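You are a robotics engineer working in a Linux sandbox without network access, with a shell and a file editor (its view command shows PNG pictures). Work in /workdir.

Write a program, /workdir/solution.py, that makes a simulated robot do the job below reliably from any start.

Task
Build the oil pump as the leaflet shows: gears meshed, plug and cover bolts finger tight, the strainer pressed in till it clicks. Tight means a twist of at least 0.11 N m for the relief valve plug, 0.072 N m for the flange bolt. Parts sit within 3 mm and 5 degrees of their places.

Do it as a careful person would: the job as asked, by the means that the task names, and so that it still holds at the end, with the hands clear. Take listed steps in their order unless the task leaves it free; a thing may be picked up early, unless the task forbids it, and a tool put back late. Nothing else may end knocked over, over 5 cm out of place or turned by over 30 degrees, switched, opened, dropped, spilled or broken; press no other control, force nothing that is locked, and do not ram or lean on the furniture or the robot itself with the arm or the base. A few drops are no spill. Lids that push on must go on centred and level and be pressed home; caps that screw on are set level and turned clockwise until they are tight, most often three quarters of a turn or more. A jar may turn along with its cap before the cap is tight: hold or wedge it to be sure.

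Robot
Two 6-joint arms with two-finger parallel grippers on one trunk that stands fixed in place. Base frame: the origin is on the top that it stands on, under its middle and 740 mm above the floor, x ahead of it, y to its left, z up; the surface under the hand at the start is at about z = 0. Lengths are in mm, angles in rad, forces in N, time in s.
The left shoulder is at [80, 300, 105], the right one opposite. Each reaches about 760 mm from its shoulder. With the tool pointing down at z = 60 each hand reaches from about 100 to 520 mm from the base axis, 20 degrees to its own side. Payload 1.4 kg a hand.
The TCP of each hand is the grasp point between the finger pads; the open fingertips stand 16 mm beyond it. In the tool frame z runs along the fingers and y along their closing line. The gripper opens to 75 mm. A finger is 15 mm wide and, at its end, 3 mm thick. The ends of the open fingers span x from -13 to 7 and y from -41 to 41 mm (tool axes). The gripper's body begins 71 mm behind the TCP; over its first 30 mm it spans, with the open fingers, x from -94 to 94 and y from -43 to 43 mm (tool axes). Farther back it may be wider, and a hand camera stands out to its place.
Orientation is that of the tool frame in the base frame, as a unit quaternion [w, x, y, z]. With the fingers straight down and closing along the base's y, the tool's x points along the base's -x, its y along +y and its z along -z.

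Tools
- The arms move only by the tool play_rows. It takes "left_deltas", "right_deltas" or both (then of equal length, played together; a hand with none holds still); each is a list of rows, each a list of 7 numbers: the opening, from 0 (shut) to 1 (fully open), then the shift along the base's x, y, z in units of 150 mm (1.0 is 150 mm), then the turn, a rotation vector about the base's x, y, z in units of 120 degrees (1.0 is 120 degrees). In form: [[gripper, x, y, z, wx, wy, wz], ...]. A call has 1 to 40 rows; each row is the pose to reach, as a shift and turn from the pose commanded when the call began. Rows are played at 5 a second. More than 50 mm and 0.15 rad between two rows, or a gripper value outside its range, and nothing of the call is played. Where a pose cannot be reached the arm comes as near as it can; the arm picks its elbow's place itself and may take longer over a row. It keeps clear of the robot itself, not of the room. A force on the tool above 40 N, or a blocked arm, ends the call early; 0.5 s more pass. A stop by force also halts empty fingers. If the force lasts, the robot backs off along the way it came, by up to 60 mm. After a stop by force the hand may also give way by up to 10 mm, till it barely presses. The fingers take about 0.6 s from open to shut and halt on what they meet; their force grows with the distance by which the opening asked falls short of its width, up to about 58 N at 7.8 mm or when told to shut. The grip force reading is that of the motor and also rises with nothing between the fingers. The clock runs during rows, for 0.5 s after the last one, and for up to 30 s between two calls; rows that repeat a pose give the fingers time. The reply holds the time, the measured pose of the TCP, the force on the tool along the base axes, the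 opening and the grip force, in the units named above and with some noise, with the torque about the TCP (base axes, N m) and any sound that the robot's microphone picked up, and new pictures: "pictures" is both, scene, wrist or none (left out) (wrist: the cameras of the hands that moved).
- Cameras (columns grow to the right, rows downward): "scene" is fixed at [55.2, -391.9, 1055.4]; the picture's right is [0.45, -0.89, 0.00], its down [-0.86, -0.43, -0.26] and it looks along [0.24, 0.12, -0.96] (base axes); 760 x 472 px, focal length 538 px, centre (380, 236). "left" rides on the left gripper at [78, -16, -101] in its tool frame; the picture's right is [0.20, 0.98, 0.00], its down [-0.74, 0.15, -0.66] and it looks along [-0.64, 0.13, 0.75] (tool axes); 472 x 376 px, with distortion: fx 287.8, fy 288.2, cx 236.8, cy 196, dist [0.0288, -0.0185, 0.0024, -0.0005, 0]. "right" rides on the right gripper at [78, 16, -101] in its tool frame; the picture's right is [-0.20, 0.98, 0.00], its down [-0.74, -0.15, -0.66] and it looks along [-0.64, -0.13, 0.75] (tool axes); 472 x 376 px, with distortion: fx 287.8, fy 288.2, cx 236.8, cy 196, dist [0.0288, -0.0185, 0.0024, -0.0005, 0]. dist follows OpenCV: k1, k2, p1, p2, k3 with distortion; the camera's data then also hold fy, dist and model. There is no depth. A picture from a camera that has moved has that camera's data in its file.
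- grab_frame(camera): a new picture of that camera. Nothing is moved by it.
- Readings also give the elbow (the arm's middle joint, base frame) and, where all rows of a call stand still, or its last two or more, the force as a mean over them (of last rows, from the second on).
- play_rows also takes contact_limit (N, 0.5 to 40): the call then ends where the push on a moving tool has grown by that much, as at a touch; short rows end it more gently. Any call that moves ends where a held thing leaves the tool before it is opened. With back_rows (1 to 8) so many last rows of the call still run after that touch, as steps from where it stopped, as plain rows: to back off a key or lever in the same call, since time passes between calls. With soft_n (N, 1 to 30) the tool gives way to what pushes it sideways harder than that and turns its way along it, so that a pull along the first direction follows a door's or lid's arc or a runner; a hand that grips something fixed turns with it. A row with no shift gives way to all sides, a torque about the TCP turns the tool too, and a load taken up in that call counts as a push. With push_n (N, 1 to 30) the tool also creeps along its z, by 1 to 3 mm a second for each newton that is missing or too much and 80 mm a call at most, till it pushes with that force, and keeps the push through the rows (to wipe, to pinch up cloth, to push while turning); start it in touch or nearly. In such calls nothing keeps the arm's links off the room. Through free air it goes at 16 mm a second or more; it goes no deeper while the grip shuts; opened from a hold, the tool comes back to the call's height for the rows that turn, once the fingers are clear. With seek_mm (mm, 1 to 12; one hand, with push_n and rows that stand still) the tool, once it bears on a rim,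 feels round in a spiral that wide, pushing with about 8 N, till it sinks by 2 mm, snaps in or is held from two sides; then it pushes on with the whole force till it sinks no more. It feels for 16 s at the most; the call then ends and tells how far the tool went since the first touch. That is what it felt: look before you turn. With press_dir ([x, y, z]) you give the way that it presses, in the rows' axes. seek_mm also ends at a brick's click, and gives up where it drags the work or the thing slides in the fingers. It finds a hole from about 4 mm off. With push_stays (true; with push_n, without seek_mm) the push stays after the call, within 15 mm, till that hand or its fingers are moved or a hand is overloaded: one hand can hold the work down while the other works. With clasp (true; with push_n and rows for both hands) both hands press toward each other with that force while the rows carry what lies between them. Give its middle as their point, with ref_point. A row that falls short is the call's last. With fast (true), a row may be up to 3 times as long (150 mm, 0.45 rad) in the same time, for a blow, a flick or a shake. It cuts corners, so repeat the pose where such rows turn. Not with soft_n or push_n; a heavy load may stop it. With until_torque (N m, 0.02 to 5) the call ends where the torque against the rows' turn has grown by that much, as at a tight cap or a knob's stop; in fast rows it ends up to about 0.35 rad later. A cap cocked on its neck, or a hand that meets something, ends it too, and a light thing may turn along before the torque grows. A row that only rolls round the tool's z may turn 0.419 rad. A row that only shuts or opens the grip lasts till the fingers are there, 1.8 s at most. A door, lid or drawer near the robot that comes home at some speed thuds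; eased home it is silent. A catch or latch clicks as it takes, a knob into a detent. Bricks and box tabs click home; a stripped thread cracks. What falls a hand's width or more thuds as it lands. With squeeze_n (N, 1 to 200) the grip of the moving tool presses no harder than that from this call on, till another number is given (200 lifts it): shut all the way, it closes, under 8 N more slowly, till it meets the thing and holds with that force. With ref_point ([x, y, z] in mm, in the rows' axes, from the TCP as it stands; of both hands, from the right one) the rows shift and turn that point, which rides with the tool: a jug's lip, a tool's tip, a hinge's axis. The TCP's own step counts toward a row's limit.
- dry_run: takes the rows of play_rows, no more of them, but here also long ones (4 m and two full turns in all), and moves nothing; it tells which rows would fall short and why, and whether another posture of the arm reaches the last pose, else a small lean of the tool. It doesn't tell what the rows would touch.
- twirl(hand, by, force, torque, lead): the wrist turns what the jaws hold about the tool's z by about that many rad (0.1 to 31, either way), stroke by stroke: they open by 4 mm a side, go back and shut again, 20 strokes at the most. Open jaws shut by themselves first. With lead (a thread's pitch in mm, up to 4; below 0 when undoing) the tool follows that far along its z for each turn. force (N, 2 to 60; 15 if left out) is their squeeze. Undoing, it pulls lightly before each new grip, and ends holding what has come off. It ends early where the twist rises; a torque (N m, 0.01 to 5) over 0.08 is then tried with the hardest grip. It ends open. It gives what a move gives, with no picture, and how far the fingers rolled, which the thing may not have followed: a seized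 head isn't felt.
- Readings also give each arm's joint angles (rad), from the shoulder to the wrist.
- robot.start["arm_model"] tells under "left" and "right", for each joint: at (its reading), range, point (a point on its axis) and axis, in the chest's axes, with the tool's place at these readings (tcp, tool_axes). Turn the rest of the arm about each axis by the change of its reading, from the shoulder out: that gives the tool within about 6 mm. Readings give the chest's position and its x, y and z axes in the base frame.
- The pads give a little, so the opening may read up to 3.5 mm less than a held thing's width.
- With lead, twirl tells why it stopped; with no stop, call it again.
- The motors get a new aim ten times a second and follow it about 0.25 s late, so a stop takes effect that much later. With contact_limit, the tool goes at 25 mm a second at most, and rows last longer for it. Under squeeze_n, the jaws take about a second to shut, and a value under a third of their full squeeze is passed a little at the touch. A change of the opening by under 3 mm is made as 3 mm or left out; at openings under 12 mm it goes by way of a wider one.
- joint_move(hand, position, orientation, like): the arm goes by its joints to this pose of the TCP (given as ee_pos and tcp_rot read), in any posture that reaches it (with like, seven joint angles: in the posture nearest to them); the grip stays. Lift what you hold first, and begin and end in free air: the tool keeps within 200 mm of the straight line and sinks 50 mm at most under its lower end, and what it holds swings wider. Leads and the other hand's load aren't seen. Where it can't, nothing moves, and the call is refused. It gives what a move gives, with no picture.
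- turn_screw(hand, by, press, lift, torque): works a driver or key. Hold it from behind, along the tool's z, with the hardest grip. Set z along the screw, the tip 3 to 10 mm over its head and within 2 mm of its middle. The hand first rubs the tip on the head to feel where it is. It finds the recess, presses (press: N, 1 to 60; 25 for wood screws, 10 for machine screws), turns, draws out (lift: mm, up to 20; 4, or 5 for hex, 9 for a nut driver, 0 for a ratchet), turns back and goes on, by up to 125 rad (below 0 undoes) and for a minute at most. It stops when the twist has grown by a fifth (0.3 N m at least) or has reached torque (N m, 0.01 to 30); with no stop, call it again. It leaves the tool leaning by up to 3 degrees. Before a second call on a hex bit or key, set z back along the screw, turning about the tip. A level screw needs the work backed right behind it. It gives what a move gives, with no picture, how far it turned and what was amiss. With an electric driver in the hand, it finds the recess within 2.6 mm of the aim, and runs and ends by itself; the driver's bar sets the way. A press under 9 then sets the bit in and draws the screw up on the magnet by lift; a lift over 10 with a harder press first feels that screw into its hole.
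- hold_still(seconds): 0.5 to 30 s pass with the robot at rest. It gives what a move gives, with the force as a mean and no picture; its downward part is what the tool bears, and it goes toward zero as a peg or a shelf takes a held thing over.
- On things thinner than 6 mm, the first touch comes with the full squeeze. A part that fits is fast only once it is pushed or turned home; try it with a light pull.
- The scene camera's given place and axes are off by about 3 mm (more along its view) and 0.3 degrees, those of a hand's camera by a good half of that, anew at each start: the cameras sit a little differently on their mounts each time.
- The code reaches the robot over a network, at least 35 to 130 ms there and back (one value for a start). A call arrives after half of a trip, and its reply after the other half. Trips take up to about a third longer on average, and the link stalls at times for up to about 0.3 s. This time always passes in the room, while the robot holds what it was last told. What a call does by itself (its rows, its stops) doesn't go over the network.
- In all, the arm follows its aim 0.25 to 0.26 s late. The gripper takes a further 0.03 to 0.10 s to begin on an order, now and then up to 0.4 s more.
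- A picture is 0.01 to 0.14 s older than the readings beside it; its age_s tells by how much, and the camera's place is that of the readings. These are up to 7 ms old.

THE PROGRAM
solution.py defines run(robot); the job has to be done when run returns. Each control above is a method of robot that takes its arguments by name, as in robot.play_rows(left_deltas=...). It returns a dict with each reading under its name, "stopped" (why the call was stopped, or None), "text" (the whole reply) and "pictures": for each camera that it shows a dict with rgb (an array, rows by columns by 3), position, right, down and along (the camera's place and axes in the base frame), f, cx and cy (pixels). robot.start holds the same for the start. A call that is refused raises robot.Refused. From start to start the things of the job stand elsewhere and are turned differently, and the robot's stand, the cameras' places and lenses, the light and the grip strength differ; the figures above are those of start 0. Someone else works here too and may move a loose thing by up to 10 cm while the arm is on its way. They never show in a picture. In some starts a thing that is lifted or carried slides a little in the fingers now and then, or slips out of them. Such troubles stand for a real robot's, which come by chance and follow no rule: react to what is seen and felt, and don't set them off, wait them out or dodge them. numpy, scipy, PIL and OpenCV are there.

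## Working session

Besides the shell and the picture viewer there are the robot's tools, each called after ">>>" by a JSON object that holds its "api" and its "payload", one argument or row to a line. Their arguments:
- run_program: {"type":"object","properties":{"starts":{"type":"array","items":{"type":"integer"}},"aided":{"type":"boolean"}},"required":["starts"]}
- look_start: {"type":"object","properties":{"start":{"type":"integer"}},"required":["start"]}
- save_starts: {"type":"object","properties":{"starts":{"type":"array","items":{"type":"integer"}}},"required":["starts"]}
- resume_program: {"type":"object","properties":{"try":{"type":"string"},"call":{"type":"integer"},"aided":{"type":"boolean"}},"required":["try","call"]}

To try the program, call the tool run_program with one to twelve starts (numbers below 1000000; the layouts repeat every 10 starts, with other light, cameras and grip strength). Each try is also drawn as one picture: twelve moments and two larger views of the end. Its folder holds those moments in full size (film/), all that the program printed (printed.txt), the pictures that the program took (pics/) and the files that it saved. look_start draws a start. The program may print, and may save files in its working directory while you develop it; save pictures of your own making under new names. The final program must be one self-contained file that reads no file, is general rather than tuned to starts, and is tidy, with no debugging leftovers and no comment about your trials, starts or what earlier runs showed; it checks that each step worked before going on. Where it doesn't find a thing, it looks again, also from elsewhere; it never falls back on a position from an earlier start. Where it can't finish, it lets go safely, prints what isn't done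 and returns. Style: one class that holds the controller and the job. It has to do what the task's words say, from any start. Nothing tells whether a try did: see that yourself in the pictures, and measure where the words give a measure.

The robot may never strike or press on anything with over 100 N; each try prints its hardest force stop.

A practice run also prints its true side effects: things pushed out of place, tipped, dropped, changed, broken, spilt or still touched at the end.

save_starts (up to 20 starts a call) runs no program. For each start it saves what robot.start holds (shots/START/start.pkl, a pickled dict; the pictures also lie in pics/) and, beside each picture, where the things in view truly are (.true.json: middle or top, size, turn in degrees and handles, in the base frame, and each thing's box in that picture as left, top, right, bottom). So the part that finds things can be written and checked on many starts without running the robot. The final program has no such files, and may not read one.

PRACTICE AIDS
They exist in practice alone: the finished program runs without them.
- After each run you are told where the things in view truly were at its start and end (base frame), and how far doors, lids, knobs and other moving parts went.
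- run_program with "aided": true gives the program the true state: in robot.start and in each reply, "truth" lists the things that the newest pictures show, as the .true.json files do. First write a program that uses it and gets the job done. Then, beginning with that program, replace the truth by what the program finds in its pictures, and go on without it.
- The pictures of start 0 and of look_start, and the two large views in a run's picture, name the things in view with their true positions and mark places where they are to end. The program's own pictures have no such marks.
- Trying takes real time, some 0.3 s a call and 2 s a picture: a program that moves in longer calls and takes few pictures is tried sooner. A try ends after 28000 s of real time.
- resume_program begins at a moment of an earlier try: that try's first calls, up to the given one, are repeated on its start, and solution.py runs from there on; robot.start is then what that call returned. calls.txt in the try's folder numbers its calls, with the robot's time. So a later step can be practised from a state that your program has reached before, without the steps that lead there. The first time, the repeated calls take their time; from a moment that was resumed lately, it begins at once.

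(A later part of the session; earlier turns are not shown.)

```bash
cd /workdir; ls dev runs | head -100
```

```text
dev:
004_start0.pkl
004_start20.pkl
ba0.pkl
ba0.py
ba1.py
base.py
build.sh
cal.pkl
devlog.py
e1.py
e2.py
e3.py
e4.py
em0.py
em1.py
fing0.py
fing1.py
fits.pkl
fitshape.py
kin.py
lib.py
m0_head.py
m1_shapes.py
m2_vision.py
m3_arm.py
m4_job.py
m4_old.py
m5_run.py
mos.py
ov.py
pm.py
t1.py
t2.py
t3.py
t4.py
t5.py
t6.py
t7.py
t8.py
tools.py
x1.py
x10.py
x11.py
x12.py
x13.py
x2.py
x3.py
x4.py
x5.py
x6.py
x7.py
x8.py
x9.py
xh.py

runs:
002_start5
003_start0
004_start0
004_start20
005_start0
006_start0
007_start0
007_start1
007_start2
007_start3
007_start4
007_start5
007_start6
007_start7
007_start8
007_start9
008_start0
009_start0
010_start0
011_start0
012_start0
013_start0
014_start0
015_start0
016_start0
017_start0
018_start1
018_start2
019_start1
019_start3
```

```bash
cd /workdir/dev; cat build.sh; cat m0_head.py m1_shapes.py
```

```text
#!/bin/sh
# usage: build.sh [dev footer files...]
cd /workdir/dev
if [ $# -eq 0 ]; then cat m0_head.py m1_shapes.py m2_vision.py m3_arm.py m4_job.py m5_run.py > ../solution.py
else cat m0_head.py m1_shapes.py m2_vision.py m3_arm.py m4_job.py m5_run.py devlog.py "$@" > ../solution.py; fi
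python3 -m py_compile ../solution.py
"""Builds the oil pump with the right arm, guided by its hand camera.

Every thing is described as a few upright prisms. Their edges are matched to the
pictures, which gives each thing's pose next to the fingers. Lengths are in mm.
"""
import itertools

import cv2
import numpy as np
from scipy.ndimage import map_coordinates
from scipy.optimize import least_squares
from scipy.spatial import ConvexHull
from scipy.spatial.transform import Rotation

inv = np.linalg.inv
norm = np.linalg.norm
rad = np.radians


# ---------------------------------------------------------------- poses

def pose(place=(0, 0, 0), turn=(0, 0, 0)):
    """4 x 4 pose(s) from places and rotation vectors."""
    place, turn = np.asarray(place, float), np.asarray(turn, float)
    out = np.zeros(np.broadcast_shapes(place.shape, turn.shape)[:-1] + (4, 4))
    out[..., :3, :3] = Rotation.from_rotvec(turn.reshape(-1, 3)).as_matrix().reshape(turn.shape + (3,))
    out[..., :3, 3] = place
    out[..., 3, 3] = 1
    return out


def frame(place, axes):
    """Pose from a place and three roughly orthogonal axes."""
    left, _, right = np.linalg.svd(np.array(axes, float).T)
    out = pose(place)
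    out[:3, :3] = left @ right
    return out


def flat(x, y, z=0.0, yaw=0.0):
    """Upright pose(s)."""
    x, y, z, yaw = np.broadcast_arrays(x, y, z, yaw)
    return pose(np.stack([x, y, z], -1), np.stack([0 * yaw, 0 * yaw, yaw], -1))


def twist(poses):
    """Places and rotation vectors of pose(s), as six numbers each."""
    turns = Rotation.from_matrix(poses[..., :3, :3].reshape(-1, 3, 3)).as_rotvec()
    return np.concatenate([poses[..., :3, 3], turns.reshape(poses.shape[:-2] + (3,))], -1)


def nudge(six):
    six = np.asarray(six, float)
    return pose(six[..., :3], six[..., 3:])


def carry(poses, points):
    """The points as the pose(s) place them."""
    return np.asarray(points, float) @ np.swapaxes(poses[..., :3, :3], -1, -2) + poses[..., None, :3, 3]


def yaw_of(where):
    return np.arctan2(where[1, 0], where[0, 0])


def tilt_of(where):
    return np.arccos(np.clip(where[2, 2], -1, 1))


def wrap(angle, period=2 * np.pi):
    return (angle + period / 2) % period - period / 2


def grid(*axes):
    return np.array(list(itertools.product(*axes)), float)


# ---------------------------------------------------------------- shapes

# Colours as log(red / green), log(blue / green), the grey of the fingers being zero.
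GREY, BENCH, WOOD = (0.0, 0.0), (0.16, -0.16), (0.18, -0.32)
BLUE, BRASS, RED = (-0.34, 0.27), (0.22, -0.85), (0.9, 0.0)


def disc(radius, x=0.0, y=0.0, corners=32, phase=0.0):
    angles = phase + np.arange(corners) * 2 * np.pi / corners
    return np.c_[x + radius * np.cos(angles), y + radius * np.sin(angles)]


def slab(x0, x1, y0, y1, corner=0.0):
    centres = [(x1 - corner, y1 - corner), (x0 + corner, y1 - corner),
               (x0 + corner, y0 + corner), (x1 - corner, y0 + corner)]
    steps = np.linspace(0, 1, 6) if corner else [0]
    return np.array([(x + corner * np.cos((k + s) * np.pi / 2), y + corner * np.sin((k + s) * np.pi / 2))
                     for k, (x, y) in enumerate(centres) for s in steps])


def hull(corners):
    """A convex solid that hides things and is kept clear of."""
    return {"corners": np.asarray(corners, float), "faces": np.unique(ConvexHull(corners).equations.round(4), axis=0)}


def stroke(path, spacing, least=1):
    """A visible edge along a path, as points with their directions."""
    path = np.asarray(path, float)
    steps = np.diff(path, axis=0)
    lengths = norm(steps, axis=1)
    ends = np.r_[0, np.cumsum(lengths)]
    count = max(least, int(round(ends[-1] / spacing)))
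    at = (np.arange(count) + 0.5) * ends[-1] / count
    leg = np.searchsorted(ends, at) - 1
    along = steps[leg] / lengths[leg, None]
    return {"points": path[leg] + along * (at - ends[leg])[:, None], "along": along}


def level(outline, z):
    return np.c_[outline, np.full(len(outline), float(z))]


def rim(outline, z, spacing=2.0):
    return stroke(level(np.r_[outline, outline[:1]], z), spacing, 16)


def prism(outline, low, high):
    return hull(np.r_[level(outline, low), level(outline, high)])


def rod(radius, low, high, x=0.0, y=0.0, rims=(0, 1)):
    """A cylinder: its solid, its sides and those of its two rims that show."""
    return ([prism(disc(radius, x, y, 16), low, high), {"side": np.array([[x, y, low], [x, y, high]]), "radius": radius}]
            + [rim(disc(radius, x, y), (low, high)[k], 1.5) for k in rims])


def pin(radius, low, high, bevel):
    """A cylinder with a bevel round its top."""
    return rod(radius, low, high - bevel) + [rim(disc(radius - bevel), high, 1.5)]


def nut(flats, low, high, bevel):
    outline, top = (disc(across / np.sqrt(3), corners=6) for across in (flats, flats - 2 * bevel))
    return [prism(outline, low, high - bevel), rim(outline, low, 1.5), rim(outline, high - bevel, 1.5), rim(top, high, 1.5)]


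def paint(colour, places, z):
    return {"spots": level(np.array(places, float), z), "colour": colour}


def moved(pieces, where):
    """The pieces of a shape, put at a pose."""
    out = [dict(piece) for piece in pieces]
    for piece in out:
        for key in piece.keys() & {"corners", "points", "side", "spots"}:
            piece[key] = carry(where, piece[key])
        if "along" in piece:
            piece["along"] = piece["along"] @ where[:3, :3].T
        if "faces" in piece:
            piece["faces"] = piece["faces"] @ inv(where)
    return out


def bulk(pieces):
    """Only the solids of a shape."""
    return [piece for piece in pieces if "corners" in piece]


def shape(pieces):
    """Gathers pieces into the arrays that matching and clearance work on."""
    def pile(rows, *size):
        return np.concatenate([np.zeros((0,) + size)] + list(rows))

    solids = [p["faces"] for p in bulk(pieces)]
    painted = [p for p in pieces if "spots" in p]
    return {"points": pile((p["points"] for p in pieces if "points" in p), 3),
            "along": pile((p["along"] for p in pieces if "points" in p), 3),
            "sides": [(p["side"], p["radius"]) for p in pieces if "side" in p],
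            "spots": pile((p["spots"] for p in painted), 3),
            "colours": pile((np.tile(p["colour"], (len(p["spots"]), 1)) for p in painted), 2),
            "solids": [p["corners"] for p in bulk(pieces)], "faces": pile(solids, 4),
            "firsts": np.cumsum([0] + [len(faces) for faces in solids])[:-1]}


PITCH = 2 * np.pi / 8
TOOTH = [(10.9, 2.5), (14.0, 2.86), (16.2, 2.63), (18.0, 1.9), (20.1, 0.78)]


def gear(low, high):
    """Eight teeth, the first of them along x."""
    flank = np.array(TOOTH)
    tooth = np.r_[flank * [1, -1], flank[::-1]]
    teeth = [carry(flat(0, 0, 0, k * PITCH), level(tooth, 0))[:, :2] for k in range(8)]
    tips = [outline[4:6].mean(0) for outline in teeth]
    return ([prism(outline, low, high) for outline in teeth]
            + [prism(disc(11.1, corners=16), low, high), rim(np.concatenate(teeth), high, 1.6),
               rim(np.concatenate(teeth), low, 2.4), paint(GREY, disc(9, corners=8), high)]
            + [stroke([(*tip, low + 2), (*tip, high - 2)], 5) for tip in tips])


BOLT_HOLES = [(40, 28), (-40, -28), (40, -28), (-40, 28)]
DOWEL_HOLES = [(-18, 31), (18, 31)]
DRIVE_AXIS, IDLER_AXIS, TOWER, BOSS = (-16.17, 0), (16.17, 0), (82, 0), (0, -16)
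FLOOR, DECK, LID, BOSS_TOP, BLOCK_TOP = 46.0, 72.0, 8.0, 26.0, 22.0
FLANGE = slab(-52, 52, -40, 40, 12.3)

# Each part has its origin in the middle of its underside.
PARTS = {
    "spindle": pin(5.96, 0.8, 43, 0.9) + [paint(GREY, disc(3, corners=3), 43)],
    "drive gear": rod(5.96, 0.5, 28, rims=(0,)) + gear(28.2, 53.6),
    "idler gear": gear(0.2, 25.8) + [rim(disc(6.3), 25.8, 1.5), paint(BENCH, disc(36, corners=8), 0)],
    "plunger": (rod(7.85, 0.8, 8.3) + rod(6, 8.3, 15.5, rims=()) + pin(7.85, 15.5, 22, 0.9)
                + [paint(BRASS, disc(3, corners=6), 22)]),
    "spring": rod(6.85, 1.0, 25.3, rims=(0,)) + [paint(RED, disc(5, corners=6), 24)],
    "plug": rod(7.9, 0.4, 8, rims=(0,)) + nut(22.1, 8.5, 20, 0.9) + [paint(GREY, disc(5, corners=3), 20)],
    "dowel": pin(5.0, 1.0, 20, 1.0) + [paint(GREY, disc(1.5, corners=2), 20)],
    "cover": ([prism(FLANGE, 0, LID), rim(FLANGE, LID, 4), rim(FLANGE, 0.2, 6), rim(disc(8.1, *BOSS), BOSS_TOP - 1.0),
               paint(GREY, slab(-28, 28, -28, 14, 14)[::2], LID), paint(BENCH, slab(-68, 68, -56, 56, 40)[::2], 0)]
              + rod(13.9, LID, BOSS_TOP - 0.8, *BOSS)
              + [rim(disc(4.4, *at), LID) for at in BOLT_HOLES] + [rim(disc(5.2, *at), LID) for at in DOWEL_HOLES]),
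    "bolt": (rod(3.9, 0.4, 16, rims=(0,)) + rod(8.25, 16.3, 18.4) + nut(13.1, 18.4, 26, 0.7)
             + [paint(BRASS, disc(3, corners=4), 25)]),
    "strainer": (rod(7.9, 0.5, 14, rims=(0,)) + rod(11.5, 14.3, 18) + rod(7.9, 18, 60, rims=()) + rod(28.5, 60.3, 69.4)
                 + [rim(disc(25.6), 70), paint(GREY, disc(18, corners=8), 70)]),
}

PLATE = slab(-94.1, 124.5, -64.5, 64.5)
BODY = ([prism(PLATE, 0, 7.9), rim(PLATE, 7.9, 6), prism(slab(-54, 54, -42, 42, 12), 8, FLOOR),
         prism(slab(-73, -50, -19, 19), 8, 48), prism(slab(50, 70, -15, 15), 8, 60),
         rim(disc(8.3, *TOWER), 71.6), paint(BLUE, slab(-84, 114, -55, 55, 10)[::2], 8),
         paint(GREY, disc(12, *TOWER, 4), DECK)]
        + [prism(slab(*wall), FLOOR, DECK) for wall in
           ((-44, 44, 20, 40), (-44, 44, -40, -20), (37, 52, -32, 32), (-52, -37, -32, 32))]
        + rod(15.85, 32, 71.6, *TOWER, rims=(1,)))
OPEN_DECK = ([rim(FLANGE, DECK, 4), paint(GREY, slab(-45, 45, -33, 33, 25)[::2], DECK)]
             + [stroke(level(disc(20.43, corners=40, phase=np.pi)[8:33] * [side, 1] + [side * 16.17, 0], DECK), 2.5)
                for side in (1, -1)]
             + [rim(disc(4.21, *at), DECK) for at in BOLT_HOLES] + [rim(disc(5.1, *at), DECK) for at in DOWEL_HOLES])

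BLOCK_OUTLINE = slab(-85, 85, -58, 58, 4)
BLOCK = [prism(BLOCK_OUTLINE, 0, BLOCK_TOP), rim(BLOCK_OUTLINE, BLOCK_TOP, 4),
         paint(WOOD, grid((-75, -25, 28, 75), (-49, 0, 49)), BLOCK_TOP)]
# What stands in each block: the part, its place and the radius of its hole.
STOCK = {
    "parts block": [("spindle", (5, 28, 8), 6.5), ("drive gear", (-50, 28, 6), 6.5), ("plunger", (55, 28, 14), 8.5),
                    ("spring", (55, -30, 12), 7.5), ("dowel", (-50, -30, 14), 5.5), ("dowel", (0, -30, 14), 5.5)],
    "bolt block": ([("plug", (-50, 25, 17), 8.5), ("strainer", (35, 22, 9), 8.5)]
                   + [("bolt", (x, -33, 12), 4.5) for x in (-60, -20, 20, 60)]),
}

SHEET = np.array([(-210, -96, 0), (210, -96, 0), (210, 56, 265), (-210, 56, 265)])
LEAFLET = [hull(np.r_[SHEET, [(-210, 96, 0), (210, 96, 0)]]), stroke(np.r_[SHEET, SHEET[:1]], 8),
           paint(BENCH, [(-230, -96), (230, -96)], 0)]

STANDS = {block: BLOCK + [rim(disc(radius, *place[:2]), BLOCK_TOP) for _, place, radius in STOCK[block]] for block in STOCK}
STANDS.update(pump=BODY, leaflet=LEAFLET)
MAST = shape([prism(disc(55, corners=12), 0, 60), prism(disc(35, corners=12), 60, 600)])

# One finger in tool axes, its pad at y = 0: for each z, its back edge and its thickness.
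FINGER = np.array([(16, -2, 2.0), (12.5, -7.5, 2.7), (6, -13, 4.0), (0, -16, 5.3), (-8, -19, 6.7),
                   (-34, -42, 17.0), (-52, -66, 25.0), (-72, -90, 25.0)])
FRONT = 6.8


def gripper(width):
    """The fingers at an opening, and the rails behind them."""
    pieces = [prism(slab(-94, 16, -48, 48), -100, -64), prism(slab(-20, 20, -width / 2 - 28, 36 - width / 2), -80, -58)]
    for side in (1, -1):
        cuts = [[(x, side * (width / 2 + y), z) for x in (FRONT, back) for y in (0, thick)] for z, back, thick in FINGER]
        corners = np.array(cuts)
        pieces += [hull(corners[:5].reshape(-1, 3)), hull(corners[4:].reshape(-1, 3)),
                   stroke(corners[:6, 1], 1.5), stroke(corners[:5, 2], 2), stroke(corners[0, :2], 1, 4)]
    return pieces



def hand_balls(width):
    """Centres and radii of balls that stand for the hand when its clearance is reckoned."""
    depths = np.r_[16, 13, 10, 6, 0:-73:-8]
    backs, thicks = (np.interp(-depths, -FINGER[:, 0], FINGER[:, k]) for k in (1, 2))
    fingers = [(x, side * (width / 2 + y), z, max(0, -z / 12)) for z, back, thick in zip(depths, backs, thicks)
               for x in np.linspace(back, FRONT, 4) for y in (0, thick) for side in (1, -1)]
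    body = grid(np.linspace(-78, 0, 4), np.linspace(-36, 36, 4), [-84], [26])
    camera = grid([25, 50, 78], [16], [-102], [26])
    return np.r_[fingers, body, camera]
```

```bash
cd /workdir/dev; cat m2_vision.py
```

```text
# ---------------------------------------------------------------- matching shapes to pictures

def develop(picture, white=None):
    """A picture with its lens, its colours and a field of its edges' directions."""
    rgb = cv2.GaussianBlur(picture["rgb"].astype(np.float32), (0, 0), 0.7)
    logs = np.log(cv2.GaussianBlur(rgb, (0, 0), 0.7) + 1)
    colours = logs[..., [0, 2]] - logs[..., [1, 1]]
    if white is None:
        white = np.median(colours[225:265, 365:400], axis=(0, 1))
    return {"rgb": rgb, "colours": colours - white, "white": white, "field": edge_field(rgb),
            "focal": np.array([picture["f"], picture.get("fy", picture["f"])]),
            "centre": np.array([picture["cx"], picture["cy"]]), "dist": picture.get("dist", np.zeros(5))}


def contrast(step, around):
    """Size of a step in red, green and blue against the light around it, a change of hue counting more."""
    step = step / (around + 12)
    grey = step.mean(-1, keepdims=True)
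    return grey + 2.2 * (step - grey)


def edge_field(rgb):
    """Twice the direction of the edge normals as a vector, of length near 1 at clear edges."""
    gx, gy = (contrast(cv2.Sobel(rgb, cv2.CV_32F, a, 1 - a) / 8, rgb) for a in (1, 0))
    field = np.dstack([(gx * gx - gy * gy).sum(-1), 2 * (gx * gy).sum(-1)])
    return field / ((gx * gx + gy * gy).sum(-1, keepdims=True) + 0.06 ** 2)


def project(view, points):
    xy = points[..., :2] / np.maximum(points[..., 2:], 1.0)
    x, y = np.moveaxis(np.clip(xy, -1.3, 1.3), -1, 0)
    k1, k2, p1, p2 = view["dist"][:4]
    r2 = x * x + y * y
    radial = r2 * (k1 + k2 * r2)
    bent = np.stack([x * radial + 2 * p1 * x * y + p2 * (r2 + 2 * x * x),
                     y * radial + p1 * (r2 + 2 * y * y) + 2 * p2 * x * y], -1)
    return (xy + bent) * view["focal"] + view["centre"]


def in_picture(view, pixels, margin=3):
    size = np.array(view["rgb"].shape[1::-1])
    return ((pixels > margin) & (pixels < size - 1 - margin)).all(-1)


def read(image, pixels):
    """Interpolated values of a many-channel image."""
    at = [pixels[..., 1], pixels[..., 0]]
    return np.stack([map_coordinates(image[..., k], at, order=1, mode="nearest") for k in range(image.shape[2])], -1)


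def hidden(points, model, where, grow):
    """Which points (camera axes) lie behind the solids of a shape, these grown by a margin."""
    if not len(model["faces"]):
        return np.zeros(len(points), bool)
    back = inv(where)
    start = carry(back, points)
    normals, offsets = model["faces"][:, :3].T, model["faces"][:, 3] - grow
    height = start @ normals + offsets
    slope = (back[:3, 3] - start) @ normals + 1e-9
    crossing = -height / slope
    enter = np.maximum.reduceat(np.where(slope < 0, crossing, 0), model["firsts"], axis=1)
    leave = np.minimum.reduceat(np.where(slope > 0, crossing, 1), model["firsts"], axis=1)
    return (enter < leave).any(1)


def unhidden(view, screens):
    """A mask of the pixels that show none of the screens."""
    mask = np.ones(view["rgb"].shape[:2], np.float32)
    for model, where in screens:
        for corners in model["solids"]:
            placed = carry(where, corners)
            cv2.fillConvexPoly(mask, cv2.convexHull(project(view, placed).astype(np.int32)), float(placed[:, 2].max() < 0))
    return cv2.erode(mask, np.ones((5, 5)))


def showing(view, model, where, screens):
    """The edge points of a shape that the camera sees past the shape itself and past the screens."""
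    points, along = [model["points"]], [model["along"]]
    for (low, high), radius in model["sides"]:
        axis = (high - low) / norm(high - low)
        toward = inv(where)[:3, 3] - low
        toward -= axis * (toward @ axis)
        near = min(radius / norm(toward), 1.0)
        toward /= norm(toward)
        for side in (1, -1):
            out = radius * (near * toward + side * np.sqrt(1 - near ** 2) * np.cross(axis, toward))
            line = stroke([low + out, high + out], 1.5 if radius < 12 else 3, 2)
            points.append(line["points"])
            along.append(line["along"])
    points, along = np.concatenate(points), np.concatenate(along)
    placed = carry(where, points)
    keep = np.flatnonzero(in_picture(view, project(view, placed)) & (placed[:, 2] > 20))
    for screen, at, grow in [(model, where, -0.35)] + [(screen, at, 0.6) for screen, at in screens]:
        keep = keep[~hidden(placed[keep], screen, at, grow)]
    return points[keep], along[keep]


def edge_normals(view, where, points, along):
    pixels = project(view, carry(where, points))
    step = project(view, carry(where, points + 0.1 * along)) - pixels
    return pixels, step[..., ::-1] * [-1, 1] / (norm(step, axis=-1, keepdims=True) + 1e-9)


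def agreement(field, normals):
    nx, ny = normals[..., 0], normals[..., 1]
    return field[..., 0] * (nx * nx - ny * ny) + field[..., 1] * 2 * nx * ny


def likeness(colours, wanted):
    spread = 0.075 + 0.25 * norm(np.asarray(wanted) - BENCH, axis=-1)
    return np.exp(-0.5 * (norm(colours - wanted, axis=-1) / spread) ** 2)


def rate(view, model, where, poses, screens, blur=1.0):
    """How well a shape's edges agree with the picture at each of many poses near a given one."""
    points, along = showing(view, model, where, screens)
    if len(points) < 8:
        return np.zeros(len(poses))
    some = slice(None, None, 1 + len(points) // 260)
    field = cv2.GaussianBlur(view["field"], (0, 0), blur)
    scores = []
    for batch in np.array_split(poses, 1 + len(poses) // 500):
        pixels, normals = edge_normals(view, batch, points[some], along[some])
        scores.append((agreement(read(field, pixels), normals) * in_picture(view, pixels)).mean(1))
    return np.concatenate(scores)


def nearest_edges(view, pixels, normals, reach):
    """For each point, the distance along its normal to the likeliest edge, and that edge's weight."""
    steps = np.arange(-reach - 1, reach + 1.1, 0.5)
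    line = pixels[:, None] + steps[:, None] * normals[:, None]
    beside = 0.6 * normals[:, None, ::-1] * [-1, 1]
    profile = (read(view["rgb"], line + beside) + read(view["rgb"], line - beside)) / 2
    slope = profile[:, 2:] - profile[:, :-2]
    size = norm(contrast(slope, profile.mean(1, keepdims=True)), axis=-1)
    before, peak, after = size[:, :-2], size[:, 1:-1], size[:, 2:]
    steps = steps[2:-2]
    facing = np.clip(0.4 + agreement(read(view["field"], line[:, 2:-2]), normals[:, None]), 0, 1)
    weight = facing * peak ** 2 / (peak ** 2 + 0.07 ** 2) * ((peak >= before) & (peak > after))
    best = np.arange(len(pixels)), np.argmax(weight * peak ** 0.3 * np.exp(-1.2 * (steps / reach) ** 2), axis=1)
    finer = 0.25 * (before - after)[best] / np.minimum((before - 2 * peak + after)[best], -1e-9)
    return steps[best[1]] + np.clip(finer, -0.5, 0.5), weight[best]


def refine(view, model, where, screens, prior, spread, reaches=(4, 3, 2, 1.5, 1.5)):
    """Fits a shape's pose (camera axes) to the picture's edges.

    The pose is held to `prior` with the standard deviations `spread`, in the prior's own axes.
    Returns the pose, the share of the edge points that found an edge, and their number.
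    """
    six, spread = twist(inv(prior) @ where), np.asarray(spread, float)
    probes = np.r_[np.zeros((1, 6)), np.diag([1e-2] * 3 + [1e-4] * 3)]
    for reach in reaches:
        points, along = showing(view, model, prior @ nudge(six), screens)
        if len(points) < 8:
            return where, 0.0, 0
        pixels, normals = edge_normals(view, prior @ nudge(six + probes), points, along)
        slopes = ((pixels[1:] - pixels[0]) * normals[0]).sum(-1).T / probes[1:].sum(1)
        gaps, weights = nearest_edges(view, pixels[0], normals[0], reach)
        step = np.zeros(6)
        for _ in range(4):
            trust = weights / (1 + ((gaps - slopes @ step) / (0.3 * reach)) ** 2) / 0.6 ** 2
            step = np.linalg.solve(slopes.T * trust @ slopes + np.diag(spread ** -2),
                                   slopes.T * trust @ gaps - six / spread ** 2)
        six = six + step
    share = np.mean(np.minimum(2 * weights, 1) * (abs(gaps - slopes @ step) < 0.8))
    return prior @ nudge(six), share, len(points)


def sweep(views, model, centre, reach, cell, turns):
    """Seeks a shape standing on the bench anywhere within `reach` of `centre`.

    Each view brings its camera's pose and a mask of the pixels that count.
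    Returns the best few (score, pose), best first.
    """
    size = norm(np.r_[model["points"], model["spots"]][:, :2], axis=1).max()
    half, pad = int(reach / cell), int(size / cell) + 2
    axis = np.arange(-half - pad, half + pad + 1) * cell
    ground = np.stack(np.meshgrid(centre[0] + axis, centre[1] + axis), -1)
    levels, maps = {}, {}

    def seen_at(z):
        if z not in levels:
            field, colours, weight = 0.0, 0.0, 1e-3
            for view in views:
                points = carry(inv(view["camera"]), np.dstack([ground, np.full(ground.shape[:2], z)]))
                pixels = project(view, points).astype(np.float32)
                rgb, tint, free = (cv2.remap(view[key], pixels, None, cv2.INTER_LINEAR)
                                   for key in ("rgb", "colours", "free"))
                near = cv2.erode(free, np.ones((3, 3)))[..., None] * (300 / np.maximum(points[..., 2:], 100)) ** 2
                field, colours, weight = field + near * edge_field(rgb), colours + near * tint, weight + near
            levels[z] = cv2.GaussianBlur(field / weight, (0, 0), 0.8), colours / weight, weight[..., 0] > 0.01
        return levels[z]

    def response(z, kind):
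        if (z, kind) not in maps:
            field, colours, known = seen_at(z)
            if isinstance(kind, tuple):
                value = likeness(colours, kind) - 0.3
            else:
                value = agreement(field, np.array([-np.sin(kind * np.pi / 8), np.cos(kind * np.pi / 8)]))
            maps[z, kind] = (value * known).astype(np.float32)
        return maps[z, kind]

    lying = np.flatnonzero(abs(model["along"][:, 2]) < 0.1)
    lying = lying[~hidden(model["points"][lying] - [0, 0, 1e4], model, pose([0, 0, -1e4]), -0.35)]
    lying = lying[::1 + len(lying) // 170]
    places = np.r_[model["points"][lying], model["spots"]]
    weights = np.r_[np.full(len(lying), 1 / len(lying)), np.full(len(model["spots"]), 0.6 / len(model["spots"]))]
    heights = 4.0 * np.round(places[:, 2] / 4)
    best = np.full((2 * half + 1,) * 2, -1.0, np.float32)
    best_turn = np.zeros(best.shape)
    for turn in turns:
        cells = np.round(carry(flat(0, 0, 0, turn), places)[:, :2] / cell).astype(int) + pad
        ways = np.round((np.arctan2(*model["along"][lying, 1::-1].T) + turn) * 8 / np.pi).astype(int) % 8
        score = np.zeros_like(best)
        for (i, j), z, kind, weight in zip(cells, heights, list(ways) + list(map(tuple, model["colours"])), weights):
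            cv2.scaleAdd(response(z, kind)[j:j + len(best), i:i + len(best)], weight, score, score)
        best_turn[score > best] = turn
        best = np.maximum(best, score)
    found = []
    for _ in range(4):
        j, i = np.unravel_index(best.argmax(), best.shape)
        found.append((float(best[j, i]), flat(*ground[j + pad, i + pad], 0, best_turn[j, i])))
        cv2.circle(best, (int(i), int(j)), int(20 / cell), -1.0, -1)
    return found


def clearance(centres, radii, model):
    """Least distance of balls (..., n) from a shape's solids; below zero inside them."""
    heights = centres.astype(np.float32) @ model["faces"][:, :3].T.astype(np.float32) + model["faces"][:, 3].astype(np.float32)
    return (np.maximum.reduceat(heights, model["firsts"], axis=-1).min(-1) - radii).min(-1)
```

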